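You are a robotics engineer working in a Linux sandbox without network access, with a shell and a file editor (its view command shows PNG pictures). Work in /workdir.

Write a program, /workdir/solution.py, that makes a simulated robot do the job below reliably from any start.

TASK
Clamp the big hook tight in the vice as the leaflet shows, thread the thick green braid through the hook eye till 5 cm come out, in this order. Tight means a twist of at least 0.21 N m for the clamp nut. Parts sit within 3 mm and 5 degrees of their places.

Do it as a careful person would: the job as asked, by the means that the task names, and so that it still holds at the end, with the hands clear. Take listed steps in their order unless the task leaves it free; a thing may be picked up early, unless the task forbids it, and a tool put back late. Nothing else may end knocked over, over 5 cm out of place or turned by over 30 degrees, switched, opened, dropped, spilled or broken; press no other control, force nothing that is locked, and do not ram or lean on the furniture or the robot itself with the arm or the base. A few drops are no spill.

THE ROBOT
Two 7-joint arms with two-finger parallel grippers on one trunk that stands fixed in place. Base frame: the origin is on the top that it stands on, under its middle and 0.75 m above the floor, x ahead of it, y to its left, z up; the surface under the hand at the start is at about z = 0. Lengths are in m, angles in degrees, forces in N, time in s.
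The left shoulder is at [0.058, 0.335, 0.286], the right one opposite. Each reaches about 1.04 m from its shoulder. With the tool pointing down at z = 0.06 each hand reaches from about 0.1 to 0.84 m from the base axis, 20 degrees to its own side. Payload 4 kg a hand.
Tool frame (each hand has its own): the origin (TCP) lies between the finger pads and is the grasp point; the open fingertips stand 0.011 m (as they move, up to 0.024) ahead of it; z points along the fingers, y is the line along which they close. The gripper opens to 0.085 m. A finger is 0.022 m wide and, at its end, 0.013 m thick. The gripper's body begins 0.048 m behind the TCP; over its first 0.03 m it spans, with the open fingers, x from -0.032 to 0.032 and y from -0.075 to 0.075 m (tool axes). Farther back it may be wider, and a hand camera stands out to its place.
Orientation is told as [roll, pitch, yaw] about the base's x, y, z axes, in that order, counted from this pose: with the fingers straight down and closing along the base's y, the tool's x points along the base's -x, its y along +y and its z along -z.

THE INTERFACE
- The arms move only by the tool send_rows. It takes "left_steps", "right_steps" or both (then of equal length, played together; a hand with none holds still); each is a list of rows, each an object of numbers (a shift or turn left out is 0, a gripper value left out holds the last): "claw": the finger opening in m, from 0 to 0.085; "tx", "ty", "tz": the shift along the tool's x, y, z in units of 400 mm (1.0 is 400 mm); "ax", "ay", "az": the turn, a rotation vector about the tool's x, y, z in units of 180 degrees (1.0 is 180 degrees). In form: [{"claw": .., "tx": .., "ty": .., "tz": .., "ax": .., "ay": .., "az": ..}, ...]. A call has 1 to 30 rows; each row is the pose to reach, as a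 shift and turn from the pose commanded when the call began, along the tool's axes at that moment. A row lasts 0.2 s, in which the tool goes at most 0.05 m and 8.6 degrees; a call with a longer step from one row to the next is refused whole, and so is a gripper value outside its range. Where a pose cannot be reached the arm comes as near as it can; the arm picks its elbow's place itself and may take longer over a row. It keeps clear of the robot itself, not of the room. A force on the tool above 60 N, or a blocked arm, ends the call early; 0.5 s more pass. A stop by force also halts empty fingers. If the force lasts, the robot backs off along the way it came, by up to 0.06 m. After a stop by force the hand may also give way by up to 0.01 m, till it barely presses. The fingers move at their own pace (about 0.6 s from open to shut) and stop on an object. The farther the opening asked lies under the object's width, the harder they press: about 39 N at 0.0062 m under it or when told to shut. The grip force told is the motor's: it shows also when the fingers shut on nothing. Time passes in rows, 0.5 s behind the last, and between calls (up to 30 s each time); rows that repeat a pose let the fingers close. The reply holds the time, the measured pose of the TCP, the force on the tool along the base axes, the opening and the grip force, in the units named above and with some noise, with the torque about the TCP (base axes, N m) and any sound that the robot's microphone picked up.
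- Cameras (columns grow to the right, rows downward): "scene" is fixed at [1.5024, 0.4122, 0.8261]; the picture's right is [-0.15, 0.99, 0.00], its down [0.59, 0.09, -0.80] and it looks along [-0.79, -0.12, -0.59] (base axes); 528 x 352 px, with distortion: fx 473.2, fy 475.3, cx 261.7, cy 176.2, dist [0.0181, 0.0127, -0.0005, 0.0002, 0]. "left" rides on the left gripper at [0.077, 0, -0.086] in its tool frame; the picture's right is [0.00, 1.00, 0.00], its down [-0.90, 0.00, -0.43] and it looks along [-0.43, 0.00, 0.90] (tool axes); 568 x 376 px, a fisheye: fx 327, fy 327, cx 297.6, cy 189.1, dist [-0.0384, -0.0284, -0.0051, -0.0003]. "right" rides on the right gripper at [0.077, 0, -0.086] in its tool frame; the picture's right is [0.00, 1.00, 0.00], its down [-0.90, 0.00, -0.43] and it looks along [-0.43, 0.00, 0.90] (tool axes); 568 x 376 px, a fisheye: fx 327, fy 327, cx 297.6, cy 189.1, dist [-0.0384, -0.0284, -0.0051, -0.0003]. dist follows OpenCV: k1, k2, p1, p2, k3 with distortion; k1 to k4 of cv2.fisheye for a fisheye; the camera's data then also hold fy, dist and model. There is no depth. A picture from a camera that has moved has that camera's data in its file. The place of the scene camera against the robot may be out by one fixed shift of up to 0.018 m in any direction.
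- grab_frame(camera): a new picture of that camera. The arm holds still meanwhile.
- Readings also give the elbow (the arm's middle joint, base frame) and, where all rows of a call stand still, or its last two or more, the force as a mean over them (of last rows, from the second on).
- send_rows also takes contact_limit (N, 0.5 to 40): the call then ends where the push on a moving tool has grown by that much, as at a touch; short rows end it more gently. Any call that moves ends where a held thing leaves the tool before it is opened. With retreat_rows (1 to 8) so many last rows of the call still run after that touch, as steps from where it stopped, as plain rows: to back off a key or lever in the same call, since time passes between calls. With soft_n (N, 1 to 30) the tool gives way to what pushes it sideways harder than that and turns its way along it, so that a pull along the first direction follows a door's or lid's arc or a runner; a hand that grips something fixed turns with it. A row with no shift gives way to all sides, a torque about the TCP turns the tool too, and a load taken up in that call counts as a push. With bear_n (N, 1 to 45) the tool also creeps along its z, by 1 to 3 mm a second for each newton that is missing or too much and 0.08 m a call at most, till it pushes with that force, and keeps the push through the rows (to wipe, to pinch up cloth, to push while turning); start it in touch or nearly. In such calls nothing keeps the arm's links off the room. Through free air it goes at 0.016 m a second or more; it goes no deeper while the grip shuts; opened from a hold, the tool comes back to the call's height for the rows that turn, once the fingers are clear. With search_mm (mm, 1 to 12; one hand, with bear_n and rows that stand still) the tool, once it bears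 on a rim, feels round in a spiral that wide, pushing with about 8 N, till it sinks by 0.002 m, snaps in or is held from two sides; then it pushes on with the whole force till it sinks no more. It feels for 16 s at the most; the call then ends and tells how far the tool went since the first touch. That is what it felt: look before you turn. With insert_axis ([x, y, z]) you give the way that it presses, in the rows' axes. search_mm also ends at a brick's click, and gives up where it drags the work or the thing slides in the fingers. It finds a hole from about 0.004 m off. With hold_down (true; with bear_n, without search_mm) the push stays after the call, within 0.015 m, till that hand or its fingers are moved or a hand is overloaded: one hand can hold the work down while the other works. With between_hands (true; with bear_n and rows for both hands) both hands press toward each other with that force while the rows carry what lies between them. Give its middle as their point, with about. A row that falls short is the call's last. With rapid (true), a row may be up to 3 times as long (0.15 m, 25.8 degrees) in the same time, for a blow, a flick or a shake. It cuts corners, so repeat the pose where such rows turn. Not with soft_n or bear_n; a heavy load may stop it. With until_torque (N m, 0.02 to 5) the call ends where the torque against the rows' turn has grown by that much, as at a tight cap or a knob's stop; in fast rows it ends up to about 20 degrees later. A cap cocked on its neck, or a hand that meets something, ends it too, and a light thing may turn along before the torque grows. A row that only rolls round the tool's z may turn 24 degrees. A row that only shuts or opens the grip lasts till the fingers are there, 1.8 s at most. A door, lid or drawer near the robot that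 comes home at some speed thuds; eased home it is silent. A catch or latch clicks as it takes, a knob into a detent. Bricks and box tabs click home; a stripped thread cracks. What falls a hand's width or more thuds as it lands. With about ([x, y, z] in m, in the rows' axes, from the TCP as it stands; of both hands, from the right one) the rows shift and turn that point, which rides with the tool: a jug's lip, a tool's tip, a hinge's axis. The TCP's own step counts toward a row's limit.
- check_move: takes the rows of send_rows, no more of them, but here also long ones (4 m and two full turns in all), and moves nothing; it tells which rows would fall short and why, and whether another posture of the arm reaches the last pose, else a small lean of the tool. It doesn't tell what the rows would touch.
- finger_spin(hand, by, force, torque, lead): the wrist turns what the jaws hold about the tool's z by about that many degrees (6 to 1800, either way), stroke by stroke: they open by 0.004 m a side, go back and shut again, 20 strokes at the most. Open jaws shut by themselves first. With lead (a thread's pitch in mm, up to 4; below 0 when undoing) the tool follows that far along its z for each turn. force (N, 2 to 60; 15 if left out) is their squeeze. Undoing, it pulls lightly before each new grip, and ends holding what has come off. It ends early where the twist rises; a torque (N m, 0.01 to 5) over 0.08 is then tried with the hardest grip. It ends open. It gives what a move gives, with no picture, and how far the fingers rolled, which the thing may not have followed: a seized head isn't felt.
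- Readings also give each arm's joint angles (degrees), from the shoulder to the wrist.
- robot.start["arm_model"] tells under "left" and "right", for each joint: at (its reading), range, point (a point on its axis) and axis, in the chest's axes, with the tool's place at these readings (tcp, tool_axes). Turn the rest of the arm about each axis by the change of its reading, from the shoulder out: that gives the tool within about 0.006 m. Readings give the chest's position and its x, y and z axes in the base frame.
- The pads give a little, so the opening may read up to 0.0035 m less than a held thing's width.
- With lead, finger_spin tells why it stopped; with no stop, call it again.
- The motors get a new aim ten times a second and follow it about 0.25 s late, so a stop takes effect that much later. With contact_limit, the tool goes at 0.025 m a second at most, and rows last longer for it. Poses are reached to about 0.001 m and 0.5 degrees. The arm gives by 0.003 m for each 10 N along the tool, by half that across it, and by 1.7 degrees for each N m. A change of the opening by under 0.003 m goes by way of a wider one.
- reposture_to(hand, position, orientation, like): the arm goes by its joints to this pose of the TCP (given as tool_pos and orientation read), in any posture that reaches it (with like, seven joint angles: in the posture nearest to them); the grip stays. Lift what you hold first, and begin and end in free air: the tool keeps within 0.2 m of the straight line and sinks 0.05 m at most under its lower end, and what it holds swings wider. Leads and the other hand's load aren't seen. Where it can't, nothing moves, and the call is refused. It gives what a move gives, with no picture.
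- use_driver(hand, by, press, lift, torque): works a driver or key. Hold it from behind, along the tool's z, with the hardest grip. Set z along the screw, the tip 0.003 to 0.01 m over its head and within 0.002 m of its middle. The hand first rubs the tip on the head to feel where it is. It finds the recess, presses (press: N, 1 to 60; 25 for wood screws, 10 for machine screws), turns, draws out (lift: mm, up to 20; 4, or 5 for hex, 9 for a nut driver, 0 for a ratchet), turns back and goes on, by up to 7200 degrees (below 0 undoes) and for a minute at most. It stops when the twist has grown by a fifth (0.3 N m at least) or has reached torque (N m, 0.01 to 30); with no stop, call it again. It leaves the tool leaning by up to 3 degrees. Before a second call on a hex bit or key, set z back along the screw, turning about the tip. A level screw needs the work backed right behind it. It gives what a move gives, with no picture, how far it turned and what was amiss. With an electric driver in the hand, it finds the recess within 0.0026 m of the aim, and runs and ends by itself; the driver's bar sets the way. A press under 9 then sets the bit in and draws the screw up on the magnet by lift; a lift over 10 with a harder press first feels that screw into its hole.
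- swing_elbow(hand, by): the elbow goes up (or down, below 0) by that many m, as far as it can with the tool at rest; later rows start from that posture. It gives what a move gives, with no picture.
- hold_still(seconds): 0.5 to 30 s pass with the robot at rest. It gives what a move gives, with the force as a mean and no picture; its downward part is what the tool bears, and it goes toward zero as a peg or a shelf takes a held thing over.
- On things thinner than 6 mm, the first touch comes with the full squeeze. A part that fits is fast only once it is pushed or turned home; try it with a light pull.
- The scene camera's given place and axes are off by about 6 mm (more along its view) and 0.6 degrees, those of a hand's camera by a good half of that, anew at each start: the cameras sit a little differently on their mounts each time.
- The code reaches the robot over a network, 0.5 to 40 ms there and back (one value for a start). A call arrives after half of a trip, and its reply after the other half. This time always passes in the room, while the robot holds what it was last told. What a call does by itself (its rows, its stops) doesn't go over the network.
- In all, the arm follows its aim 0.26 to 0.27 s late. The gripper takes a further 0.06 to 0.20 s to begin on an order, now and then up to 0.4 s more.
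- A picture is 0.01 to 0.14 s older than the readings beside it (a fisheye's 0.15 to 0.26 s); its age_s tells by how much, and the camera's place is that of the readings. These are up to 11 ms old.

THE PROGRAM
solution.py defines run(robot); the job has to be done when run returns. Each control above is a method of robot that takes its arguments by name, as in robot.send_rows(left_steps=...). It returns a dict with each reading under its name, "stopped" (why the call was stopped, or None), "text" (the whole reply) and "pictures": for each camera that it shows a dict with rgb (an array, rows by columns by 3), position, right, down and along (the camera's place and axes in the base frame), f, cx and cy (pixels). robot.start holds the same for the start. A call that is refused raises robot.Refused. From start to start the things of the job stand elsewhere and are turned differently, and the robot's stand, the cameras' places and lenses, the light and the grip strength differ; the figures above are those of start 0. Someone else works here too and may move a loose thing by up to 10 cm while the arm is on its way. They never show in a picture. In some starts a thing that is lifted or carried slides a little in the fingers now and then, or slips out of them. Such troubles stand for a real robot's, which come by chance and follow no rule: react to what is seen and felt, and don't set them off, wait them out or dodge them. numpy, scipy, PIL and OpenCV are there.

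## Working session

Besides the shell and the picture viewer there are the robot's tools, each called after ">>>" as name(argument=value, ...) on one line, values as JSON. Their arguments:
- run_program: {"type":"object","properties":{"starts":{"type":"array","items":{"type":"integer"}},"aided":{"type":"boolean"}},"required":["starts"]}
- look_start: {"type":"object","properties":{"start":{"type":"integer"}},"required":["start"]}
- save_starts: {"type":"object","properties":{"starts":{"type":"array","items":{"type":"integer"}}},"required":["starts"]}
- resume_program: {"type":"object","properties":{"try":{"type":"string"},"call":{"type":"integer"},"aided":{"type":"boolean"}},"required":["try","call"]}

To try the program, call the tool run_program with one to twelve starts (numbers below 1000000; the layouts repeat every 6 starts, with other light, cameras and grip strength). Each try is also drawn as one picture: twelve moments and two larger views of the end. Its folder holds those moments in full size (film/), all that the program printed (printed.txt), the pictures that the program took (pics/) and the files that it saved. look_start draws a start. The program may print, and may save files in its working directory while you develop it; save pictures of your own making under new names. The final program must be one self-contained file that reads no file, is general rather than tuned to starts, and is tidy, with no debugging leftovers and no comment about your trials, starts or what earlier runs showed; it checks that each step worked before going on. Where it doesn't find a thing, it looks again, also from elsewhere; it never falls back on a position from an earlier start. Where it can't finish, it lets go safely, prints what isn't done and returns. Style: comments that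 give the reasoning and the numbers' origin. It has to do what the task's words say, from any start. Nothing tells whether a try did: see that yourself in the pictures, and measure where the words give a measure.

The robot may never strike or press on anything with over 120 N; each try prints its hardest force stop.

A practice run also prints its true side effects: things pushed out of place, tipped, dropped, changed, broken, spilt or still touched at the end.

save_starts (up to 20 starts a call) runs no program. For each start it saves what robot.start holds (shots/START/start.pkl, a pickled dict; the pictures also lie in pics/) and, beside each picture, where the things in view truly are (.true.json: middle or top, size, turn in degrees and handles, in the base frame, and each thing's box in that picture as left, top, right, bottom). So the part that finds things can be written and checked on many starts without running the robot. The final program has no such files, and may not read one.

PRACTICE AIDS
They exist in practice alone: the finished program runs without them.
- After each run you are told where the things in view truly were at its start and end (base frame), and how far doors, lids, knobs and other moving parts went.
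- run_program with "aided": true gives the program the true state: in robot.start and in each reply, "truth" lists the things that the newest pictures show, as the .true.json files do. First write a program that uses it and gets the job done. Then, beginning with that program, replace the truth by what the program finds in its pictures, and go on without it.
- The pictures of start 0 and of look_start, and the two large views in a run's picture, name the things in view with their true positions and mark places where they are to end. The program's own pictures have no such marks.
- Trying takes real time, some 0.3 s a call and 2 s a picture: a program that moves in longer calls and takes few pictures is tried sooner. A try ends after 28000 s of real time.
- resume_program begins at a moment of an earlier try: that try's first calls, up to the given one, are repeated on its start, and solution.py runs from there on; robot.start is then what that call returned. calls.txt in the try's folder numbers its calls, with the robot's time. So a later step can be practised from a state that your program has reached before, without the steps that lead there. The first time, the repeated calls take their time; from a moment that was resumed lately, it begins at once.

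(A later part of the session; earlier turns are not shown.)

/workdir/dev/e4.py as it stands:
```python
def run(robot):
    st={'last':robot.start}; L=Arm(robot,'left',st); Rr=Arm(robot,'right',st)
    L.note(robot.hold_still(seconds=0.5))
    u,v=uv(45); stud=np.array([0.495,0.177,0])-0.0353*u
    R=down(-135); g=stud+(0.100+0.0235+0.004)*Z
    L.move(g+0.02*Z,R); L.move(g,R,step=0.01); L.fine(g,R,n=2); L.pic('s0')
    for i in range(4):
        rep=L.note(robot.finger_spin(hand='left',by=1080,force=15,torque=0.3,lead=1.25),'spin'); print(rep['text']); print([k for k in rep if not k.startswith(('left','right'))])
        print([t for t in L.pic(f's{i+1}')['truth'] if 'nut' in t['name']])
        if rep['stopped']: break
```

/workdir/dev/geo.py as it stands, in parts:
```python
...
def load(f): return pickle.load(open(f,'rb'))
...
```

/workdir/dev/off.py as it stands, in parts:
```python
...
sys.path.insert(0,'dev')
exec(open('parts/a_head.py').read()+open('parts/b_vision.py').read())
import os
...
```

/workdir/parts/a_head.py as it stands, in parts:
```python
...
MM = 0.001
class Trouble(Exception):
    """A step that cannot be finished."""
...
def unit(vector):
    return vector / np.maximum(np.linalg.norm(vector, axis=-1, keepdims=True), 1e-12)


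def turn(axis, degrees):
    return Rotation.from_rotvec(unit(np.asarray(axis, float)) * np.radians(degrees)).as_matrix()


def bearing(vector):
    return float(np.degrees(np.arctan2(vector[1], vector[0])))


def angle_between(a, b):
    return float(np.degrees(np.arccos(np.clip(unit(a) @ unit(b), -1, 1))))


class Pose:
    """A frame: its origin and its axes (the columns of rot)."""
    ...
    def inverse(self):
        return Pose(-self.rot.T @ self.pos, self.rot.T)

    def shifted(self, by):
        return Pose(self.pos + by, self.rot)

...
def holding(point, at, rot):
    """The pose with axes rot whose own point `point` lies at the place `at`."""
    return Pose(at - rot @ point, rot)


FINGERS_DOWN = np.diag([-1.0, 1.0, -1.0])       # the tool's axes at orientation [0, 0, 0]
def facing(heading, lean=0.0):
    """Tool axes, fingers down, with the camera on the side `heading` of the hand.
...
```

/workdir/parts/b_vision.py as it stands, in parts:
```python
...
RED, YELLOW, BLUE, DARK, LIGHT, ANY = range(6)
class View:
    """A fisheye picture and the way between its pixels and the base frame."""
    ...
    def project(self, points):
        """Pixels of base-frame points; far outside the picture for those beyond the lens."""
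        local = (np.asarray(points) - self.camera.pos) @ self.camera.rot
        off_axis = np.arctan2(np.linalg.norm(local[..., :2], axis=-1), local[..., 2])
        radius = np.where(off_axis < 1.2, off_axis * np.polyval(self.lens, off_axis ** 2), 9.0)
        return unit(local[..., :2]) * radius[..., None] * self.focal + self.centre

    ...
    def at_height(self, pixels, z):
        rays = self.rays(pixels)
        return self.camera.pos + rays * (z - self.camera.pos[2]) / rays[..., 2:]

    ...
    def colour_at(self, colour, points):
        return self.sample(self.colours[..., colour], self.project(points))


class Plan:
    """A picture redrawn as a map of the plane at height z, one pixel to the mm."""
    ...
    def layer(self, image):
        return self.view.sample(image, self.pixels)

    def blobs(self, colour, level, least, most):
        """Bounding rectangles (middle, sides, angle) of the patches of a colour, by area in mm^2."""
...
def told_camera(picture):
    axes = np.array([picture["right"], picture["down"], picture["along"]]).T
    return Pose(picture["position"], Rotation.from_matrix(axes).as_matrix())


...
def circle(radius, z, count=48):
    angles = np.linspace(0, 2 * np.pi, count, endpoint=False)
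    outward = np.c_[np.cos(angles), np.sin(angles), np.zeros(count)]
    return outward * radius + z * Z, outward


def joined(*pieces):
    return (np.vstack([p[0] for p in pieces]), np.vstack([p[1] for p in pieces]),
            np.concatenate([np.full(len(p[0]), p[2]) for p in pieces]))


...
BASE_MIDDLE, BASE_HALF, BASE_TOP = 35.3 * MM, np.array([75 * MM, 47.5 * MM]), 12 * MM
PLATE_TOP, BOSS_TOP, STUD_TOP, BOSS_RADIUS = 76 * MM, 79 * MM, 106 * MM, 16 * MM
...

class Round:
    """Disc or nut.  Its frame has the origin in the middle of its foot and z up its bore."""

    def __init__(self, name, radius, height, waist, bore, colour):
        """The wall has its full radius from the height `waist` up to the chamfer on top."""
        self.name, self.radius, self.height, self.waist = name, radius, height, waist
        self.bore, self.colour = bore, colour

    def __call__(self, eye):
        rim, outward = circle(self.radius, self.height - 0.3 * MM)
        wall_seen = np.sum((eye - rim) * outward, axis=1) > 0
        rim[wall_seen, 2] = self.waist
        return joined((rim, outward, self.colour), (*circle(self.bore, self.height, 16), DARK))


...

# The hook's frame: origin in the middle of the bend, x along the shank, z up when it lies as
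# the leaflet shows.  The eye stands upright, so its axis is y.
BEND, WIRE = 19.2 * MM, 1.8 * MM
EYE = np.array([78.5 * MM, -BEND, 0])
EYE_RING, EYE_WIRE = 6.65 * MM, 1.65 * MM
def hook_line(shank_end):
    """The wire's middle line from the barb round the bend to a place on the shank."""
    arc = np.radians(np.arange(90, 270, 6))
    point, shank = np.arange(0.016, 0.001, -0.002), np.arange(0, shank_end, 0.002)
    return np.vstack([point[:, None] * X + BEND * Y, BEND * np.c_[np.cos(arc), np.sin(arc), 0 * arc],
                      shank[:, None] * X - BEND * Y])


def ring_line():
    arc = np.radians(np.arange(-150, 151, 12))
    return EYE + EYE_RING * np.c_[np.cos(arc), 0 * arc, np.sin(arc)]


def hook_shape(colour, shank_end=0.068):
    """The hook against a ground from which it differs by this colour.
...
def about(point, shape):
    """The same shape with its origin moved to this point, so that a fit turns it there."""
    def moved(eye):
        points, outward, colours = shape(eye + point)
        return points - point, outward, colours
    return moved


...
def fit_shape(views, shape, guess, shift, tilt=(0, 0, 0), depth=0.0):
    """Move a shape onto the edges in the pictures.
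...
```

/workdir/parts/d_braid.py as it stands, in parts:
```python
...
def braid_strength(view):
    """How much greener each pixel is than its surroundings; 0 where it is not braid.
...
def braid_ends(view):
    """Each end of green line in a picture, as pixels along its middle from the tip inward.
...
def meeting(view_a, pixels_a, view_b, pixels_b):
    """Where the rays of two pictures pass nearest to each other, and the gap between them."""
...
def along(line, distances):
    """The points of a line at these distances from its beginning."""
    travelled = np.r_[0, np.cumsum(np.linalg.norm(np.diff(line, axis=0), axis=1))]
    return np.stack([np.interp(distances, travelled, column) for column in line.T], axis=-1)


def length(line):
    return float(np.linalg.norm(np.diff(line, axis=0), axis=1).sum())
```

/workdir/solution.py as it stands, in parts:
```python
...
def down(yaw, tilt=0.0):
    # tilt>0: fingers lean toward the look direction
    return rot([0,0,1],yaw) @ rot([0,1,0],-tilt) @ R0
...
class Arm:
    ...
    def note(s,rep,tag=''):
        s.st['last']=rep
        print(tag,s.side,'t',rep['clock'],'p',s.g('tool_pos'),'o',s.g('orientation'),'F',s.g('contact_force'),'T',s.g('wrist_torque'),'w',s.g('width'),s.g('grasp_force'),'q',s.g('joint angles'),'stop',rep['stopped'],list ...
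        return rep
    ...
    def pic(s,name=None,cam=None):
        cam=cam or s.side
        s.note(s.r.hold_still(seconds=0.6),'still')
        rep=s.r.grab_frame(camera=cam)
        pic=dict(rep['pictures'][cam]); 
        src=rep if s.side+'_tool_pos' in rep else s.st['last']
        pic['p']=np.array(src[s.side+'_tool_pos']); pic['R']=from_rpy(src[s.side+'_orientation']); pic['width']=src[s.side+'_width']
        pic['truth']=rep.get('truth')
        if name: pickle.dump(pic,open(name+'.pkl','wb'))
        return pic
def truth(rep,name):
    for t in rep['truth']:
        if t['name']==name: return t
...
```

```bash
cd /workdir; sed -i 's/EYE = np.array(\[78.5 \* MM/EYE = np.array([77.5 * MM/' parts/b_vision.py
python - <<'EOF'
s=open('parts/b_vision.py').read()
old=s[s.index('class Round:'):s.index("# The hook's frame")]
s=s.replace(old,'')
open('parts/b_vision.py','w').write(s)
EOF
cat > parts/c_find.py <<'EOF'
# ---------------------------------------------------------------- vice and parts

BOARD_TOP, REST_TOP = 9 * MM, 21 * MM       # the parts board, and the rests that stand on it
TIP = 24 * MM                               # how far the shut fingertips stand ahead of the TCP


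def find_vice(views):
    """The vice's frame from pictures taken high above it, or None."""
    best, best_share = None, 0.4
    for view in views:
        for middle, sides, angle in Plan(view, BASE_TOP, 0.3).blobs(BLUE, 0.4, 4000, 22000):
            for yaw in angle + np.arange(0, 360, 90):
                guess = holding(BASE_MIDDLE * X + BASE_TOP * Z, middle, turn(Z, yaw))
                pose, share, _ = fit_shape([view], base_shape, guess, (20, 20, 0), (0, 0, 10))
                # The base looks alike both ways round; the grey head stands on one end only.
                head = pose(circle(22 * MM, PLATE_TOP)[0])
                free = pose(circle(10 * MM, BASE_TOP)[0] + 0.09 * X)
                blue = [np.median(view.colour_at(BLUE, spot)) for spot in (head, free)]
                if share > best_share and blue[0] < 0.3 < blue[1]:
                    best, best_share = pose, share
    return best


class Round:
    """Disc or nut.  Its frame has the origin in the middle of its foot and z up its bore."""

    def __init__(self, name, radius, height, waist, bore, colour, reach, seat):
        """waist: where the wall's full radius begins.  reach: how far the fingertips stand
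        ahead of the TCP at this width.  seat: the foot's height when it is set on the stud."""
        self.name, self.radius, self.height, self.waist = name, radius, height, waist
        self.bore, self.colour, self.reach = bore, colour, reach
        self.width, self.opening = 2 * radius, 2 * radius + 0.022
        # Turned so, the fingers come down between the vice's fork and its heel stop.
        self.seat = Pose(seat * Z, turn(Z, -45))
        self.entry = STUD_TOP - seat

    def shape(self, eye):
        rim, outward = circle(self.radius, self.height - 0.3 * MM)
        wall_seen = np.sum((eye - rim) * outward, axis=1) > 0
        rim[wall_seen, 2] = self.waist
        return joined((rim, outward, self.colour), (*circle(self.bore, self.height, 16), DARK))

    def guesses(self, view):
        face = np.pi * (self.radius / MM) ** 2
        for middle, sides, _ in Plan(view, BOARD_TOP + self.height).blobs(self.colour, 0.62, 0.6 * face, 2.2 * face):
            if 0.8 < sides.min() / self.width < 1.25:
                yield fit_shape([view], self.shape, Pose(middle - self.height * Z), (10, 10, 0))[0]

    def fit_lying(self, views, guess):
        return fit_shape(views, self.shape, guess, (6, 6, 10))[:2]

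    def fit_held(self, view, guess):
        # The pads centre it; it can slide along them and tip about the line between them.
        return fit_shape([view], self.shape, guess, (8, 1.5, 8), (0, 12, 0))[:2]

    def fit_seated(self, views, guess):
        return fit_shape(views, self.shape, guess, (2, 2, 14))[:2]

    def grasp(self, pose, hand):
        """The tool's pose for taking it, and its own pose with x turned the same way."""
        heading = bearing(pose.pos - hand.shoulder)
        rot = hand.facing_within_reach(pose.pos, heading)
        # The fingers' lowest corner stays 1.5 mm over what it stands on.
        tips = pose.pos + max(self.waist - 2.5 * MM, 1.5 * MM + 11 * MM * abs(rot[2, 0])) * Z
        return holding(self.reach * Z, tips, rot), Pose(pose.pos, turn(Z, heading))


def steel_map(plan):
    """Where a thin thing is greyer than the wood or paint round it, or lighter than the table."""
    flat = plan.layer(plan.view.rgb)
    here, around = np.log(flat + 8.0), np.log(cv2.medianBlur(flat, 15) + 8.0)
    tint_here, tint_around = np.abs(here[..., 0] - here[..., 2]), np.abs(around[..., 0] - around[..., 2])
    greyer = (tint_around - tint_here) / 0.25
    lighter = (here - around).min(axis=2) / 0.6 * (tint_around < 0.25) * (tint_here < 0.25)
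    braid = cv2.dilate(plan.layer(braid_strength(plan.view)), np.ones((5, 5), np.uint8))
    return (np.clip(np.maximum(greyer, lighter), 0, 1) * plan.seen * (braid == 0)).astype(np.float32)


class Hook:
    """The hook, lying the same way up as in the vice."""

    name, width, opening = "big hook", 4 * MM, 0.025
    seat = Pose((PLATE_TOP + 2 * MM) * Z)
    entry = 12 * MM                         # the fork's prongs are the first thing it can meet
    grip = 62 * MM * X - BEND * Y           # the stretch of shank that stands free of rests and vice

    def guesses(self, view):
        """Turn and slide a drawing of the hook over the steel map."""
        line = np.vstack([hook_line(EYE[0] + EYE_RING), np.arange(0.018, 0.028, 0.002)[:, None] * X + BEND * Y])
        middle = (line.max(axis=0) + line.min(axis=0)) / 2
        for z in (REST_TOP + 2 * MM, BOARD_TOP + 3 * MM, 3 * MM):
            plan = Plan(view, z, 0.22)
            steel = steel_map(plan)
            matches = []
            for yaw in range(0, 360, 4):
                drawing = np.zeros((135, 135), np.float32)
                for cell in np.rint((line - middle) @ turn(Z, yaw).T / MM + 67).astype(int):
                    drawing[cell[1], cell[0]] += 1 / len(line)
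                drawing = cv2.GaussianBlur(drawing, (0, 0), 1.2) - cv2.GaussianBlur(drawing, (0, 0), 5)
                _, score, _, cell = cv2.minMaxLoc(cv2.filter2D(steel, -1, drawing))
                matches.append((score, yaw, cell))
            score, yaw, cell = max(matches)
            if score > 0.28:                # the hook scores about 0.45, clutter up to 0.23
                yield holding(middle, plan.place(cell), turn(Z, yaw))

    def fit_lying(self, views, guess):
        # Steel is bluer than wood, which tells its edges from those of rests and shadows.
        on_wood = np.median(views[0].colour_at(BLUE, guess(circle(0.03, 0)[0]))) < -0.2
        shape = hook_shape(BLUE if on_wood else LIGHT)
        pose, share, _ = fit_shape(views, shape, guess, (6, 6, 8), (0, 5, 5))
        if abs(pose.pos[2] - REST_TOP - 2 * MM) < 4 * MM and angle_between(pose.rot[:, 2], Z) < 4:
            level = Pose([*pose.pos[:2], REST_TOP + 2 * MM], turn(Z, pose.yaw))
            pose, share, _ = fit_shape(views, shape, level, (3, 3, 0), (0, 0, 2))
        return pose, share

    def fit_held(self, view, guess):
        shape = about(self.grip, hook_shape(LIGHT, shank_end=0.046))
        pose, share, _ = fit_shape([view], shape, guess @ Pose(self.grip), (8, 0.5, 4), (1, 12, 1))
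        return pose @ Pose(-self.grip), share

    def fit_seated(self, views, guess):
        return fit_shape(views, hook_shape(LIGHT), guess, (5, 5, 6), (3, 5, 5))[:2]

    def grasp(self, pose, hand):
        """The tool's pose for taking it, the camera over the bend, and its own pose."""
        shank = pose(self.grip)
        rot = hand.facing_within_reach(shank, pose.yaw + 180)
        # The fingertips reach 8 mm under the shank on the rests, less where it lies on its eye.
        depth = 8 * MM if shank[2] > REST_TOP else 4 * MM
        return holding(TIP * Z, shank - depth * Z, rot), pose


HOOK = Hook()
DISC = Round("clamp disc", 23.6 * MM, 12 * MM, 0.0, 5.2 * MM, YELLOW, reach=21.5 * MM, seat=PLATE_TOP + 4 * MM)
# The nut slides 6 mm onto the stud's plain tip before the thread begins.
NUT = Round("clamp nut", 15.9 * MM, 19 * MM, 6.4 * MM, 4.3 * MM, RED, reach=23.5 * MM, seat=STUD_TOP - 6 * MM)


EOF
cat > parts/e_hand.py <<'EOF'
# ---------------------------------------------------------------- the hands

WIDE = 0.085
CLEAR = 0.17        # at this TCP height fingers and load pass 30 mm over the nut on the vice


def straight(start, goal, step, extra_turns):
    """Poses a row apart from start to goal, with so many more full turns about the tool's z."""
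    change = start.rot.T @ goal.rot
    swing_axis, swing = np.cross(Z, change[:, 2]), angle_between(Z, change[:, 2])
    roll = bearing((turn(swing_axis, -swing) @ change)[:, 0]) + 360 * extra_turns
    count = int(max(np.linalg.norm(goal.pos - start.pos) / step, np.hypot(swing, roll) / 8)) + 1
    return [Pose(start.pos + part * (goal.pos - start.pos),
                 start.rot @ turn(swing_axis, part * swing) @ turn(Z, part * roll))
            for part in np.arange(1, count + 1) / count]


def finger_gap(tool, opening, points):
    """The least distance from these points to the fingers and the space between them."""
    half = np.array([11 * MM, opening / 2 + 13 * MM, 20 * MM])
    beyond = np.abs(tool.inverse()(points) - (TIP - half[2]) * Z) - half
    return np.linalg.norm(np.maximum(beyond, 0), axis=1).min()


class Hand:
    """One arm with its gripper and its camera."""

    def __init__(self, robot, side, readings):
        """readings is shared by both hands and always holds the newest reply."""
        self.robot, self.side, self.readings = robot, side, readings
        self.model = robot.start["arm_model"][side]
        self.chest = Pose(readings["chest position"], np.transpose(readings["chest axes"]))
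        self.shoulder = self.chest(self.model["point"][1])
        self.mount = self.pose.inverse() @ told_camera(robot.start["pictures"][side])

    def reading(self, name):
        return np.array(self.readings[f"{self.side}_{name}"])

    @property
    def pose(self):
        rot = Rotation.from_euler("xyz", self.reading("orientation"), degrees=True).as_matrix()
        return Pose(self.reading("tool_pos"), rot @ FINGERS_DOWN)

    def call(self, control, **arguments):
        self.readings.update(getattr(self.robot, control)(**arguments))
        return self.readings["stopped"]

    def rows(self, rows, **options):
        return self.call("send_rows", **{self.side + "_steps": rows}, **options)

    def grip(self, opening):
        self.rows([{"claw": float(opening)}])
        return float(self.reading("width"))

    def look(self):
        self.call("hold_still", seconds=0.6)        # the arm and the picture each lag by 0.26 s
        return View(self.robot.grab_frame(camera=self.side)["pictures"][self.side], self.pose, self.mount)

    def looking_at(self, point, rot, distance, upward=0.0):
        """The tool's pose that shows a point so many degrees above the picture's middle."""
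        return holding(self.mount(turn(X, upward) @ Z * distance), point, rot)

    def facing_within_reach(self, point, heading):
        """Fingers down at a point, leaning outward only as far as the arm's length demands.

        The wrist lies 0.31 m behind the TCP and gets 0.735 m from the shoulder.
        """
        outward = np.sign(np.cos(np.radians(heading - bearing(point - self.shoulder))))
        for lean in range(0, 40, 3):
            rot = facing(heading, outward * lean)
            if np.linalg.norm(np.r_[point[:2], CLEAR] - 0.333 * rot[:, 2] - self.shoulder) < 0.725:
                return rot
        raise Trouble("it lies out of reach")

    def joints_after(self, joints, path):
        """Where the joints stand after a path, by the arm's model."""
        for goal in path:
            for _ in range(3):
                link, axes, points = self.chest, [], []
                for axis, point, angle in zip(self.model["axis"], self.model["point"], joints - self.model["at"]):
                    axes.append(link.rot @ axis)
                    points.append(link(point))
                    link = link @ holding(np.array(point), np.array(point), turn(axis, angle))
                tool = link @ Pose(self.model["tcp"], np.transpose(self.model["tool_axes"]))
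                miss = np.r_[goal.pos - tool.pos, Rotation.from_matrix(goal.rot @ tool.rot.T).as_rotvec()]
                slopes = np.hstack([np.cross(axes, tool.pos - np.array(points)), axes]).T
                joints = joints + np.degrees(slopes.T @ np.linalg.solve(slopes @ slopes.T + 1e-4 * np.eye(6), miss))
        return joints

    def plan(self, goals, step):
        """Straight legs through the goals, each rolling the way that the wrist has room for."""
        path, joints = [self.pose], self.reading("joint angles")
        for goal in goals:
            options = []
            for extra_turns in (0, -1, 1):
                leg = straight(path[-1], goal, step, extra_turns)
                after = self.joints_after(joints, leg)
                options.append((abs(after[6]), extra_turns, leg, after))
                if abs(after[6]) < 168:             # the last joint ends at 175
                    break
            _, _, leg, joints = min(options)
            path += leg
        return path

    def move(self, *goals, opening=None, step=0.035, touch=None):
        """Go through the goals.  With touch (N), stop at a contact and tell whether there was one."""
        path = self.plan(goals, step)
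        # Rows count from the call's first pose; 20 of them turn by less than half a turn.
        for first in range(0, len(path) - 1, 20):
            rows = []
            for pose in path[first + 1:first + 21]:
                change = path[first].inverse() @ pose
                numbers = np.r_[change.pos / 0.4, Rotation.from_matrix(change.rot).as_rotvec() / np.pi]
                rows.append(dict(zip(("tx", "ty", "tz", "ax", "ay", "az"), numbers.tolist())))
                if opening is not None:
                    rows[-1]["claw"] = float(opening)
            stopped = self.rows(rows, **({"contact_limit": touch} if touch else {}))
            if stopped and touch:
                return True
            if stopped:
                raise Trouble(stopped)
        return False

    def travel(self, goal, opening=None, step=0.035):
        """Up, over and down."""
        here = self.pose
        self.move(here.shifted(max(CLEAR - here.pos[2], 0) * Z), goal.shifted(max(CLEAR - goal.pos[2], 0) * Z),
                  goal, opening=opening, step=step)

    def settle(self, goal):
        """Take out what is left of a move's error; the joints' play would overshoot a full step."""
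        for _ in range(3):
            here = self.pose
            if np.linalg.norm(goal.pos - here.pos) < 0.4 * MM:
                return
            self.move(Pose(here.pos + 0.7 * (goal.pos - here.pos), goal.rot))
        if np.linalg.norm(goal.pos - self.pose.pos) > 2 * MM:
            raise Trouble(f"the {self.side} hand does not get to its place")

    def rise(self, by, opening=None):
        self.move(self.pose.shifted(by * Z), opening=opening, step=0.02)


EOF
cat > parts/f_job.py <<'EOF'
# ---------------------------------------------------------------- the job

RIGHT_REST = Pose([0.40, -0.25, 0.33], facing(120))
LEFT_REST = Pose([0.60, 0.40, 0.30], facing(-95))
# Places to look from, as x, y and heading.  The high ones pass over all that stands on the table.
HIGH_LOOKS = ((0.55, 0.42, 160), (0.60, 0.25, 70), (0.55, 0.10, 0), (0.55, 0.58, -90))
LOW_LOOKS = ((0.62, 0.33, -135), (0.66, 0.38, 0), (0.60, 0.18, -45), (0.62, 0.50, 45), (0.58, 0.28, 90))
# Heading, lean and distance of the pictures that calibrate a camera: all round the vice, as far
# as a wrist turns, and from two distances, without which a shift along the view would not show.
ROUND_THE_VICE = ((130, 20, 0.26), (85, 0, 0.21), (45, 25, 0.21), (0, -10, 0.21),
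                  (-45, -25, 0.21), (-45, 10, 0.21), (-95, -25, 0.26))
HOVER = 0.045       # from this far above its grasp a part is in full view
TRIES = 5
TORQUE = 0.3        # 0.21 N m are asked; the margin is three times the reading's noise
PITCH = 1.25        # mm, of the M8 stud


class Job:
    def __init__(self, robot):
        readings = dict(robot.start)
        self.left, self.right = Hand(robot, "left", readings), Hand(robot, "right", readings)
        self.vice = self.eye = None

    # ------------------------------------------------------------ finding the way about

    def get_bearings(self):
        """Find the vice, and on it how each camera sits."""
        for hand in (self.right, self.left):
            hand.rise(max(0.32 - hand.pose.pos[2], 0))
        self.right.move(RIGHT_REST)
        for x, y, heading in HIGH_LOOKS:
            self.left.move(Pose([x, y, 0.33], facing(heading)))
            self.vice = find_vice([self.left.look()])
            if self.vice:
                break
        else:
            raise Trouble("the vice is not to be seen")
        # Both hands come and go on the vice's open side, away from the leaflet behind it.
        self.left.move(Pose(self.vice([0.16, -0.02, 0.32]), facing(110)))
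        self.vice = self.calibrate(self.left)
        self.left.move(LEFT_REST)
        self.right.move(Pose(self.vice([-0.08, -0.13, 0.28]), facing(120)))
        self.calibrate(self.right)
        self.right.move(Pose(self.vice([-0.12, -0.24, 0.28]), facing(-45)), RIGHT_REST)

    def calibrate(self, hand):
        """Correct the hand's camera mount; returns the vice's frame as that camera sees it."""
        views = []
        for attempt in range(2):
            for heading, lean, distance in ROUND_THE_VICE[::-1 if attempt else 1]:
                hand.move(hand.looking_at(self.vice(0.08 * Z), facing(heading + 15 * attempt, lean), distance))
                views.append(hand.look())
            mount, agreeing = find_mount(views, hand.mount)
            for view in views:
                view.camera = view.tool @ mount
            vice, _, _ = fit_shape(views, base_shape, self.vice, (14, 14, 0), (0, 0, 5))
            vice, share, depth = fit_shape(views, base_shape, vice, (3, 3, 0), (0, 0, 2), depth=4)
            if agreeing > 200 and share > 0.5:
                hand.mount = mount.shifted(depth * mount.rot[:, 2])
                return vice
        raise Trouble(f"the {hand.side} camera's pictures of the vice do not agree")

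    def survey(self):
        """Pairs of pictures of the table, 6 cm apart, from one place after the other."""
        for x, y, heading in LOW_LOOKS:
            pose = Pose([x, y, 0.21], facing(heading))
            self.left.travel(pose @ Pose(-0.03 * Y), opening=WIDE)
            first = self.left.look()
            self.left.move(pose @ Pose(0.03 * Y))
            yield first, self.left.look()

    def search(self, part):
        """Where a part lies.  Its print on the leaflet does not fit both pictures at one place."""
        for views in self.survey():
            for guess in part.guesses(views[0]):
                pose, share = part.fit_lying(views, guess)
                if share > 0.5 and -0.006 < pose.pos[2] < 0.035:
                    return pose, views
        raise Trouble(f"the {part.name} is not to be found")

    # ------------------------------------------------------------ hook, disc and nut

    def holds(self, part):
        return abs(self.left.reading("width") - part.width) < 3 * MM and self.left.reading("grasp_force") > 5

    def pick(self, part, pose):
        """Take a part; returns its pose in the tool's frame, or None if it was not got."""
        hand = self.left
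        grasp, pose = part.grasp(pose, hand)
        hand.travel(grasp.shifted(HOVER * Z), opening=part.opening)
        # It may have been moved meanwhile, so this picture alone counts.
        pose, share = part.fit_lying([hand.look()], pose)
        if share < 0.5:
            return None
        grasp, pose = part.grasp(pose, hand)
        hand.move(grasp.shifted(0.03 * Z))
        hand.settle(grasp.shifted(0.03 * Z))
        if not hand.move(grasp, step=0.005, touch=6) or hand.pose.pos[2] < grasp.pos[2] + 2 * MM:
            hand.grip(0)
            if self.holds(part):
                return hand.pose.inverse() @ pose
            hand.grip(part.opening)
        hand.rise(HOVER)
        return None

    def put(self, part, held):
        """Lower the held part onto its seat; tells whether it got there."""
        hand, seat = self.left, self.vice @ part.seat
        over = seat.shifted((part.entry + 6 * MM) * Z)
        hand.travel(over.shifted(0.01 * Z) @ held.inverse(), step=0.025)
        for _ in range(TRIES):
            # The part may have slid in the fingers on the way, or on the try before.
            view = hand.look()
            pose, share = part.fit_held(view, view.tool @ held)
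            if share > 0.35:
                held = view.tool.inverse() @ pose
            hand.move(over @ held.inverse(), step=0.01)
            hand.settle(over @ held.inverse())
            goal = seat.shifted(-5 * MM * Z) @ held.inverse()
            for _ in range(3):
                free = hand.reading("contact_force")
                hand.move(goal, step=0.003, touch=4)
                if not self.holds(part):
                    return False
                if hand.pose.pos[2] < goal.pos[2] + 8 * MM:
                    return True
                # A chamfer pushes the part the way it has to go: follow, by the arm's give and more.
                push = (hand.reading("contact_force") - free) * [1, 1, 0]
                goal = goal.shifted(0.6 * MM * unit(push))
                hand.move(hand.pose.shifted(0.6 * MM * unit(push) + 2 * MM * Z))
            hand.move(over.shifted(0.01 * Z) @ held.inverse(), step=0.01)
        return False

    def let_go(self, part):
        self.left.grip(part.width + 0.016)
        self.left.rise(0.05)

    def inspect(self, part):
        """The part's pose at the vice from above and from the side, or None if it is not there."""
        views = [self.left.look()]
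        self.left.move(self.left.looking_at(self.vice([0.03, -0.01, 0.085]), self.vice.rot @ facing(-90, -25), 0.2),
                       opening=WIDE)
        views.append(self.left.look())
        pose, share = part.fit_seated(views, self.vice @ part.seat)
        return pose if share > 0.4 else None

    def mount_part(self, part):
        pose = None
        for _ in range(TRIES):
            pose = pose or self.search(part)[0]
            held = self.pick(part, pose)
            pose = None
            if not held:
                continue
            try:
                placed = self.put(part, held)
            except Trouble:
                if self.holds(part):
                    raise
                placed = False
            if not placed and self.holds(part):
                raise Trouble(f"the {part.name} does not go onto the vice")
            self.let_go(part)
            pose = self.inspect(part)
            if pose:
                off = (self.vice @ part.seat).inverse() @ pose
                # The task allows 3 mm and 5 degrees.
                if np.linalg.norm(off.pos) < 2.7 * MM and max(abs(off.yaw), angle_between(off.rot[:, 2], Z)) < 4:
                    return
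        raise Trouble(f"the {part.name} is not in its place")

    def tighten(self):
        hand = self.left
        nut = (self.vice @ NUT.seat).shifted(4 * MM * Z)
        grasp = holding(NUT.reach * Z, nut.pos, self.vice.rot @ facing(-45))
        hand.travel(grasp.shifted(0.025 * Z), opening=0.05)
        hand.settle(grasp.shifted(0.025 * Z))
        hand.move(grasp, step=0.005, touch=6)
        hand.settle(grasp)
        for _ in range(5):
            if hand.call("finger_spin", hand=hand.side, by=1080, force=15, torque=TORQUE, lead=PITCH):
                break
        hand.grip(0)
        start = hand.pose
        hand.rows([{"az": float(a) / 180} for a in np.arange(1, 21) * 1.0], until_torque=TORQUE)
        hand.call("hold_still", seconds=0.6)
        self.let_go(NUT)
        self.inspect(NUT)

    # ------------------------------------------------------------ the braid

    def find_eye(self):
        """The eye's frame, with the vice's axes: the braid goes through it toward -y."""
        guess = self.vice @ HOOK.seat @ Pose(EYE)
        views = []
        for heading, lean in ((-90, -25), (0, 0), (-60, -25)):
            self.left.move(self.left.looking_at(guess.pos, self.vice.rot @ facing(heading, lean), 0.175), opening=WIDE)
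            views.append(self.left.look())
            pose, share, _ = fit_shape(views, about(EYE, eye_shape), guess, (4, 4, 3), (0, 3, 3))
            if len(views) > 1 and share > 0.4:
                self.eye = Pose(pose.pos, self.vice.rot)
                return
        raise Trouble("the hook's eye is not to be seen")

    def search_braid(self):
        """The last 4 cm of an end of the braid, tip first; a raised end rather than a flat one."""
        for first, second in self.survey():
            ends, others = [], braid_ends(second)
            for line in braid_ends(first):
                for other in others:
                    tip, gap = meeting(first, line[0], second, other[0])
                    if gap < 2 * MM and -0.01 < tip[2] < 0.035:
                        a, b = (along(view.at_height(pixels, tip[2]), np.arange(0, 0.041, 0.005))
                                for view, pixels in ((first, line), (second, other)))
                        if length(a) > 0.035 and np.abs(a - b).max() < 4 * MM:
                            ends.append(a)
            if ends:
                return max(ends, key=lambda end: end[0, 2])
        raise Trouble("no end of the braid is to be found")

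    def pick_braid(self, end):
        hand = self.left

        def grasp_of(end):
            # 35 mm from the tip the fingers fit between the two rests.
            place, heading = end[7], bearing(end[5] - end[8])
            return holding(TIP * Z, place - 9.5 * MM * Z, hand.facing_within_reach(place, heading))

        before = None
        for shift in (0.025 * Y, 0 * Y):
            hand.travel(grasp_of(end).shifted(HOVER * Z) @ Pose(shift), opening=0.012) if before is None else \
                hand.move(grasp_of(end).shifted(HOVER * Z))
            view = hand.look()
            lines = [line for line in braid_ends(view) if np.linalg.norm(line[0] - view.project(end[0])) < 20]
            if not lines:
                return False
            line = max(lines, key=length)
            if before:
                tip, gap = meeting(view, line[0], *before)
                end = along(view.at_height(line, REST_TOP if tip[2] > 0.016 else tip[2]), np.arange(0, 0.041, 0.005))
            before = view, line[0]
        grasp = grasp_of(end)
        hand.move(grasp.shifted(0.02 * Z))
        hand.settle(grasp.shifted(0.02 * Z))
        hand.move(grasp, step=0.005, touch=4)
        hand.grip(0)
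        hand.rise(0.05)
        return True

    def measure_stub(self):
        """The stretch of braid that stands out of the left fingers, tip first, in the tool's frame."""
        show = holding(OUTLET, self.vice([0.19, 0.02, 0.15]), self.vice.rot @ turn(Z, 45) @ FEEDING)
        self.left.travel(show, step=0.025)
        watch = self.right.looking_at(show(OUTLET + 0.012 * X), self.vice.rot @ facing(55, 65), 0.14, upward=20)
        away = watch @ Pose(-0.1 * Z)
        self.right.move(away.shifted(0.05 * Z), watch, opening=0.016)
        top, side = self.left.look(), self.right.look()
        self.right.move(away.shifted(0.05 * Z))
        stubs, others = [], braid_ends(side)
        for line in braid_ends(top):
            for other in others:
                tip, gap = meeting(top, line[0], side, other[0])
                out = top.tool.inverse()(tip) - OUTLET
                if gap < 2 * MM and out[0] > 6 * MM and np.linalg.norm(out) < 0.05:
                    fine = along(other, np.arange(0, length(other), 0.5))
                    points, gaps = meeting(top, line[1:, None], side, fine[None])
                    rows, best = np.arange(len(points)), gaps.argmin(axis=1)
                    stub = np.vstack([tip, points[rows, best][gaps[rows, best] < 0.3 * MM]])
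                    stubs.append((gap, top.tool.inverse()(stub)))
        return min(stubs, key=lambda s: s[0])[1] if stubs else None

    def feed(self, stub):
        """Push the stub through the eye; returns it in the base frame."""
        hand = self.left
        steel = self.eye(np.vstack([hook_line(0.07), ring_line()]) - EYE)
        ahead = unit(stub[0] - along(stub, 14 * MM))
        rot = self.eye.rot @ FEEDING
        askew = bearing(self.eye.rot.T @ rot @ ahead) + 90
        rot = turn(Z, np.clip(askew, -20, 20) - askew) @ rot
        # Each point of the stub in turn comes to the eye's middle, while the fingers have room.
        start = holding(stub[0] + 8 * MM * ahead, self.eye.pos, rot)
        poses = [holding(point, self.eye.pos, rot) for point in along(stub, np.arange(0, length(stub), MM))]
        poses = [pose for pose in poses if finger_gap(pose, 0, steel) > 3.5 * MM]
        hand.move(start.shifted(0.015 * self.eye.rot[:, 1] + 0.04 * Z), step=0.025)
        hand.move(start, step=0.015)
        hand.settle(start)
        hand.look()
        hand.move(*poses[::-1][::3][::-1], touch=3)
        hand.look()
        return hand.pose(stub)

    def hand_over(self, stub):
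        hand, out = self.right, -self.eye.rot[:, 1]
        steel = self.eye(np.vstack([hook_line(0.07), ring_line()]) - EYE)
        rot = self.eye.rot @ DRAWING
        for depth in np.arange(20, 3, -1) * MM:
            pinch = holding(INLET, along(stub, depth), rot)
            pinch = pinch @ Pose(pinch.inverse()(along(stub, depth / 2)) * Y)
            if finger_gap(pinch, 0.016, steel) > 3.5 * MM and (along(stub, depth) - self.eye.pos) @ out > 0:
                break
        ready = pinch.shifted(0.03 * out)
        hand.move(ready.shifted(0.08 * out + 0.1 * Z), ready.shifted(0.04 * out + 0.02 * Z), ready)
        hand.settle(ready)
        hand.look()
        hand.move(pinch, step=0.005, touch=3)
        hand.settle(pinch)
        self.left.look()
        hand.grip(0)
        self.left.look()
        hand.move(hand.pose.shifted(2 * MM * out), step=0.0005, touch=2)
        hand.look()
        self.left.look()
        self.left.grip(0.016)
        self.left.move(self.left.pose @ Pose(-0.04 * Z), step=0.02)
        self.left.look()
        # Draw out, then bring the end down before letting go.
        span = 0.068
        hand.move(holding(INLET, self.eye([0, -span * 0.94, -span * 0.34]), rot), step=0.01)
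        self.left.look()
        hand.move(holding(INLET, self.eye([0, -0.034, -0.056]), self.eye.rot @ facing(-90, -32)), step=0.01)
        self.left.look()
        hand.grip(0.016)
        hand.move(hand.pose.shifted(0.03 * out + 0.005 * Z), hand.pose.shifted(0.08 * out + 0.1 * Z), step=0.02)
        self.left.look()
        hand.move(hand.looking_at(self.eye(-0.025 * Z), self.eye.rot @ facing(-110, -40), 0.17), opening=WIDE)
        hand.look()
        hand.move(hand.looking_at(self.eye(-0.025 * Z), self.eye.rot @ facing(-140, -40), 0.17), opening=WIDE)
        hand.look()
        hand.move(hand.pose.shifted(0.1 * out + 0.1 * Z))
        self.left.rise(0.08)

    def thread(self):
        self.find_eye()
        for _ in range(TRIES):
            if self.pick_braid(self.search_braid()):
                break
        stub = self.measure_stub()
        if stub is None:
            raise Trouble("no stub")
        self.hand_over(self.feed(stub))


# The hands' axes at the eye, in the vice's frame.  The left one leans so that the stub, which
# droops, stands level; the right one comes from the side with its camera below.
FEEDING = turn(Y, 10) @ facing(-90, 20)
DRAWING = turn(Z, -10) @ turn(Y, -20) @ facing(-90, -60)
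OUTLET = np.array([11 * MM, 0, 14.5 * MM])      # where the braid leaves the left fingers
INLET = np.array([-6 * MM, 0, TIP])             # where it enters the right ones


def run(robot):
    job = Job(robot)
    job.get_bearings()
    for part in (HOOK, DISC, NUT):
        job.mount_part(part)
    job.tighten()
    job.thread()
EOF
cat > dev/hooks.py <<'EOF'


# ======== development hooks (not part of the final program)
import pickle, traceback, sys, time
np.set_printoptions(precision=2, suppress=True, linewidth=220)
LOG = open('log.txt', 'w'); STATE = {'n': 0, 'truth': {}, 'job': None}
def log(*a): print(*a, file=LOG); LOG.flush()
def caller():
    f = sys._getframe(2); names = []
    while f:
        if isinstance(f.f_locals.get('self'), Job) and not f.f_code.co_name.startswith('w'): names.append(f.f_code.co_name)
        f = f.f_back
    return names[0] if names else '?'
def vf(p):
    j = STATE['job']
    return (j.vice.inverse()(p) if j and j.vice else np.array(p)) * 1e3
_call = Hand.call
def wcall(self, control, **k):
    s = _call(self, control, **k); r = self.readings; STATE['calls'] = STATE.get('calls', 0) + 1
    if control != 'hold_still' or caller() in ('tighten',):
        log('  #%d' % STATE['calls'], caller(), self.side[0], control[:6], r['clock'], vf(self.pose.pos), self.reading('orientation'), 'F', self.reading('contact_force'), 'T', self.reading('wrist_torque'), 'w', self.reading('width'), self.reading('grasp_force'), 'q7', self.reading('joint angles')[6], (s or '')[:110], r['text'][r['text'].find('sound'):][:60] if 'sound' in r['text'] else '')
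    return s
Hand.call = wcall
def wlook(self):
    self.call("hold_still", seconds=0.6)
    rep = self.robot.grab_frame(camera=self.side); pic = dict(rep["pictures"][self.side]); STATE['calls'] += 1
    v = View(pic, self.pose, self.mount); STATE['n'] += 1; v.name = '%02d%s_%s' % (STATE['n'], self.side[0], caller())
    pic.update(p=v.tool.pos, R=v.tool.rot, truth=rep.get('truth'), mount=(self.mount.pos, self.mount.rot), width=self.reading('width'))
    j = STATE['job']; pic['vice'] = j.vice and (j.vice.pos, j.vice.rot); pic['eye'] = j.eye and (j.eye.pos, j.eye.rot)
    pickle.dump(pic, open(v.name + '.pkl', 'wb')); v.truth = {t['name']: t for t in rep.get('truth') or []}; STATE['truth'] = v.truth
    b = v.truth.get('thick green braid')
    log(' pic', v.name, '#%d' % STATE['calls'], 'F', self.reading('contact_force'), *([(np.array(b['corners']) - j.eye.pos) @ j.eye.rot * 1e3] if b and j.eye else []))
    return v
Hand.look = wlook
def true_pose(part):
    t = STATE['truth'].get(part.name)
    if not t: return None
    return holding(np.array([0.0323, -0.0005, 0]) if part is HOOK else part.height / 2 * Z, np.array(t['centre']), turn(Z, t['yaw'])), t['tilt']
for cls in (Round, Hook):
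    for name in ('fit_lying', 'fit_held', 'fit_seated'):
        def wrap(f, name):
            def w(self, views, guess):
                p, sh = f(self, views, guess); t = true_pose(self); d = guess.inverse() @ p
                log(' FIT', name, self.name, 'share %.2f' % sh, 'at', vf(p.pos), 'moved', d.pos * 1e3, 'tilt %.1f' % angle_between(p.rot[:, 2], Z), 'yaw %.1f' % p.yaw, *(('err', (p.pos - t[0].pos) * 1e3, 'true tilt', t[1]) if t else ()))
                return p, sh
            return w
        setattr(cls, name, wrap(getattr(cls, name), name))
_fm = find_mount
def find_mount(views, told):
    m, n = _fm(views, told); log(' MOUNT', n, told.inverse()(m.pos) * 1e3); return m, n
def brief(r):
    if isinstance(r, Pose): return 'Pose%s yaw %.1f' % (r.pos * 1e3, r.yaw)
    if isinstance(r, np.ndarray) and r.ndim == 2: return 'line %s .. %s len %.1f' % (r[0] * 1e3, r[-1] * 1e3, length(r) * 1e3)
    if isinstance(r, tuple): return brief(r[0])
    return str(r)[:60]
for name in [n for n in vars(Job) if not n.startswith('_') and n not in ('survey', 'holds') and callable(getattr(Job, n))]:
    def wrap(f, name):
        def w(self, *a, **k):
            STATE['job'] = self
            try: r = f(self, *a, **k)
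            except Exception as e: log('STEP', name, 'RAISED', repr(e)[:150]); raise
            log('STEP', name, getattr(a[0], 'name', '') if a else '', '->', brief(r), '#%d' % STATE.get('calls', 0)); return r
        return w
    setattr(Job, name, wrap(getattr(Job, name), name))
_run = run
def run(robot):
    try: _run(robot)
    except Exception: traceback.print_exc(limit=-3); traceback.print_exc(file=LOG)
    j = STATE['job']; LOG.flush()
    pickle.dump({'mounts': [(h.mount.pos, h.mount.rot) for h in (j.left, j.right)], 'vice': j.vice and (j.vice.pos, j.vice.rot), 'model': robot.start.get('arm_model')}, open('state.pkl', 'wb'))
EOF
cat > mk.sh <<'EOF'
#!/bin/bash
cd /workdir; cat parts/a_head.py parts/b_vision.py parts/c_find.py parts/d_braid.py parts/e_hand.py parts/f_job.py > final.py
cat final.py "$@" > solution.py; python -m pyflakes final.py 2>/dev/null; python -c "import ast;ast.parse(open('solution.py').read())"
EOF
chmod +x mk.sh; ./mk.sh dev/hooks.py; python - <<'EOF'
import pickle,glob
s=pickle.load(open(sorted(glob.glob('/workdir/shots/*/start.pkl'))[0],'rb')); print(list(s))
import os; os.chdir('/tmp')
exec(open('/workdir/final.py').read())
class R: start=s
j=Job(R); print(j.left.shoulder,j.left.mount.pos)
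import time; t=time.time(); p=j.right.plan([RIGHT_REST,Pose([0.5,0,0.3],facing(-100))],0.035); print(len(p),time.time()-t,j.right.joints_after(j.right.reading('joint angles'),p))
w=j.right.looking_at(np.zeros(3),facing(100,65),0.14,20); print(w.pos,(w@j.right.mount).pos)
EOF
```

```text
['stopped', 'text', 'clock', 'left_tool_pos', 'left_orientation', 'left_contact_force', 'left_wrist_torque', 'left_width', 'left_grasp_force', 'left_joint angles', 'left_elbow', 'right_tool_pos', 'right_orientation', 'right_contact_force', 'right_wrist_torque', 'right_width', 'right_grasp_force', 'right_joint angles', 'right_elbow', 'chest position', 'chest axes', 'pictures', 'arm_model']
[0.05856704 0.3351883  0.2859    ] [ 0.07724856  0.0008     -0.08683496]
38 0.4667544364929199 [  60.5327876    39.65831951   51.76142489   61.58270253  -30.09130226
   91.09794884 -116.81291686]
[ 0.01362468 -0.07359898 -0.03492396] [ 0.02109996 -0.11887279  0.07088054]
```

>>> run_program(starts=[20,21,22,23], aided=true)

```text
start 20: the program ran to its end; ended at 479 s after 247 calls; force stops 0; side effects: none; picture: runs/014_start20/film.png
truly, at the start (base frame, m): big hook middle [0.674, 0.281, 0.023], turned 45.0 degrees; clamp disc middle [0.755, 0.362, 0.015], turned 45.0 degrees; clamp nut middle [0.805, 0.412, 0.019], turned 45.0 degrees; thick green braid middle [0.64, 0.39, 0.012]; hook eye top [0.719, 0.299, 0.023], turned 45.0 degrees; rubber stamp middle [0.431, 0.629, 0.039], turned 135.0 degrees; batch card middle [0.527, 0.647, 0.0], turned 45.0 degrees; kitchen scale middle [0.417, 0.445, 0.009], turned 45.0 degrees; kitchen scale tare button middle [0.517, 0.423, 0.019], slid to -0.0 (shut 0.0, open 0.002); lid middle [0.279, 0.633, 0.059], turned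 45.0 degrees; batch card middle [0.601, 0.566, 0.0], turned 49.0 degrees; vice leaflet middle [0.241, 0.162, 0.133], turned 46.0 degrees; ink pad middle [0.453, 0.742, 0.008], turned 45.0 degrees; rig tub middle [0.279, 0.633, 0.03], turned 45.0 degrees; tying vice middle [0.495, 0.177, 0.053], turned 45.0 degrees; ink pad lid middle [0.401, 0.794, 0.016], turned to 180.0 degrees (shut 0.0, open 180.0)
truly, at the end (base frame, m): big hook middle [0.492, 0.174, 0.078], turned 45.0 degrees; clamp disc middle [0.471, 0.152, 0.086], turned 42.0 degrees; clamp nut middle [0.47, 0.152, 0.102], turned -25.0 degrees; thick green braid middle [0.571, 0.28, 0.022]; hook eye top [0.537, 0.193, 0.078], turned 45.0 degrees; tying vice middle [0.495, 0.177, 0.053], turned 45.0 degrees; kitchen scale tare button middle [0.517, 0.423, 0.019], slid to -0.0 (shut 0.0, open 0.002); vice parts board middle [0.688, 0.373, 0.011], turned 45.0 degrees; vice leaflet middle [0.241, 0.162, 0.133], turned 46.0 degrees; kitchen scale middle [0.417, 0.445, 0.009], turned 45.0 degrees; batch card middle [0.601, 0.566, 0.0], turned 49.0 degrees
truly, parts that move: kitchen scale tare button slides from 0 (shut) to 2 (open) mm: -0 at the start, -0 to -0 on the way, -0 at the end; ink pad lid turns from 0 (shut) to 180 (open) degrees: 180 at the start, 180 to 180 on the way, 180 at the end

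start 21: the program ran to its end; ended at 521 s after 277 calls; force stops 0; side effects: none; picture: runs/014_start21/film.png
truly, at the start (base frame, m): big hook middle [0.659, 0.254, 0.023], turned 44.0 degrees; clamp disc middle [0.742, 0.334, 0.015], turned 44.0 degrees; clamp nut middle [0.792, 0.383, 0.019], turned 44.0 degrees; thick green braid middle [0.627, 0.364, 0.012]; hook eye top [0.704, 0.272, 0.023], turned 44.0 degrees; kitchen scale tare button middle [0.517, 0.423, 0.019], slid to -0.0 (shut 0.0, open 0.002); kitchen scale middle [0.417, 0.445, 0.009], turned 45.0 degrees; rubber stamp middle [0.431, 0.629, 0.039], turned 135.0 degrees; vice leaflet middle [0.222, 0.18, 0.133], turned 40.0 degrees; lid middle [0.279, 0.633, 0.059], turned 45.0 degrees; tying vice middle [0.495, 0.177, 0.053], turned 45.0 degrees; batch card middle [0.601, 0.566, 0.0], turned 49.0 degrees; batch card middle [0.527, 0.647, 0.0], turned 45.0 degrees; rig tub middle [0.279, 0.633, 0.03], turned 45.0 degrees; vice parts board middle [0.675, 0.346, 0.011], turned 44.0 degrees; ink pad middle [0.453, 0.742, 0.008], turned 45.0 degrees
truly, at the end (base frame, m): big hook middle [0.493, 0.174, 0.078], turned 44.0 degrees; clamp disc middle [0.471, 0.152, 0.086], turned 44.0 degrees; clamp nut middle [0.47, 0.152, 0.102], turned -9.0 degrees; thick green braid middle [0.565, 0.276, 0.023]; hook eye top [0.538, 0.191, 0.078], turned 44.0 degrees; tying vice middle [0.495, 0.177, 0.053], turned 45.0 degrees; kitchen scale tare button middle [0.517, 0.423, 0.019], slid to -0.0 (shut 0.0, open 0.002); vice parts board middle [0.673, 0.346, 0.011], turned 44.0 degrees; kitchen scale middle [0.417, 0.445, 0.009], turned 45.0 degrees; vice leaflet middle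 [0.222, 0.18, 0.133], turned 40.0 degrees; batch card middle [0.601, 0.566, 0.0], turned 49.0 degrees
truly, parts that move: kitchen scale tare button slides from 0 (shut) to 2 (open) mm: -0 at the start, -0 to -0 on the way, -0 at the end

start 22: the program ran to its end; ended at 488 s after 253 calls; force stops 0; side effects: none; picture: runs/014_start22/film.png
truly, at the start (base frame, m): big hook middle [0.657, 0.269, 0.023], turned 41.0 degrees; clamp disc middle [0.745, 0.344, 0.015], turned 41.0 degrees; clamp nut middle [0.798, 0.39, 0.019], turned 41.0 degrees; thick green braid middle [0.632, 0.38, 0.012]; hook eye top [0.704, 0.284, 0.023], turned 41.0 degrees; kitchen scale middle [0.417, 0.445, 0.009], turned 45.0 degrees; kitchen scale tare button middle [0.517, 0.423, 0.019], slid to -0.0 (shut 0.0, open 0.002); vice leaflet middle [0.246, 0.169, 0.133], turned 48.0 degrees; lid middle [0.279, 0.633, 0.059], turned 45.0 degrees; rubber stamp middle [0.431, 0.629, 0.039], turned 135.0 degrees; rig tub middle [0.279, 0.633, 0.03], turned 45.0 degrees; tying vice middle [0.495, 0.177, 0.053], turned 45.0 degrees; batch card middle [0.601, 0.566, 0.0], turned 49.0 degrees; hook box lid middle [0.124, 0.51, 0.029], turned to -0.0 degrees (shut 0.0, open 160.0); batch card middle [0.527, 0.647, 0.0], turned 45.0 degrees; vice parts board middle [0.678, 0.36, 0.011], turned 41.0 degrees
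truly, at the end (base frame, m): big hook middle [0.492, 0.174, 0.078], turned 45.0 degrees; clamp disc middle [0.471, 0.152, 0.086], turned 39.0 degrees; clamp nut middle [0.47, 0.152, 0.102], turned -21.0 degrees; thick green braid middle [0.568, 0.281, 0.023]; hook eye top [0.538, 0.192, 0.078], turned 45.0 degrees; tying vice middle [0.495, 0.177, 0.053], turned 45.0 degrees; kitchen scale tare button middle [0.517, 0.423, 0.019], slid to -0.0 (shut 0.0, open 0.002); vice parts board middle [0.678, 0.36, 0.011], turned 41.0 degrees; vice leaflet middle [0.246, 0.169, 0.133], turned 48.0 degrees; kitchen scale middle [0.417, 0.445, 0.009], turned 45.0 degrees; batch card middle [0.601, 0.566, 0.0], turned 49.0 degrees
truly, parts that move: kitchen scale tare button slides from 0 (shut) to 2 (open) mm: -0 at the start, -0 to -0 on the way, -0 at the end; hook box lid turns from 0 (shut) to 160 (open) degrees: -0 at the start, -0 to -0 on the way, -0 at the end

start 23: the program ran to its end; ended at 490 s after 249 calls; force stops 0; side effects: none; picture: runs/014_start23/film.png
truly, at the start (base frame, m): big hook middle [0.677, 0.264, 0.023], turned 43.0 degrees; clamp disc middle [0.761, 0.344, 0.015], turned 43.0 degrees; clamp nut middle [0.812, 0.392, 0.019], turned 43.0 degrees; thick green braid middle [0.646, 0.374, 0.012]; hook eye top [0.723, 0.281, 0.023], turned 43.0 degrees; vice leaflet middle [0.23, 0.176, 0.133], turned 48.0 degrees; tying vice middle [0.495, 0.177, 0.053], turned 45.0 degrees; kitchen scale middle [0.417, 0.445, 0.009], turned 45.0 degrees; kitchen scale tare button middle [0.517, 0.423, 0.019], slid to -0.0 (shut 0.0, open 0.002); lid middle [0.279, 0.633, 0.059], turned 45.0 degrees; rubber stamp middle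 [0.431, 0.629, 0.039], turned 135.0 degrees; rig tub middle [0.279, 0.633, 0.03], turned 45.0 degrees; batch card middle [0.601, 0.566, 0.0], turned 49.0 degrees; hook box lid middle [0.124, 0.51, 0.029], turned to -0.0 degrees (shut 0.0, open 160.0); batch card middle [0.527, 0.647, 0.0], turned 45.0 degrees
truly, at the end (base frame, m): big hook middle [0.492, 0.174, 0.078], turned 45.0 degrees; clamp disc middle [0.47, 0.152, 0.086], turned 42.0 degrees; clamp nut middle [0.47, 0.152, 0.102], turned -28.0 degrees; thick green braid middle [0.574, 0.279, 0.024]; hook eye top [0.537, 0.192, 0.078], turned 45.0 degrees; tying vice middle [0.495, 0.176, 0.053], turned 45.0 degrees; kitchen scale tare button middle [0.517, 0.423, 0.019], slid to -0.0 (shut 0.0, open 0.002); vice parts board middle [0.694, 0.356, 0.011], turned 43.0 degrees; vice leaflet middle [0.23, 0.176, 0.133], turned 48.0 degrees; kitchen scale middle [0.417, 0.445, 0.009], turned 45.0 degrees; batch card middle [0.601, 0.566, 0.0], turned 49.0 degrees
truly, parts that move: kitchen scale tare button slides from 0 (shut) to 2 (open) mm: -0 at the start, -0 to -0 on the way, -0 at the end; hook box lid turns from 0 (shut) to 160 (open) degrees: -0 at the start, -0 to -0 on the way, -0 at the end
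```

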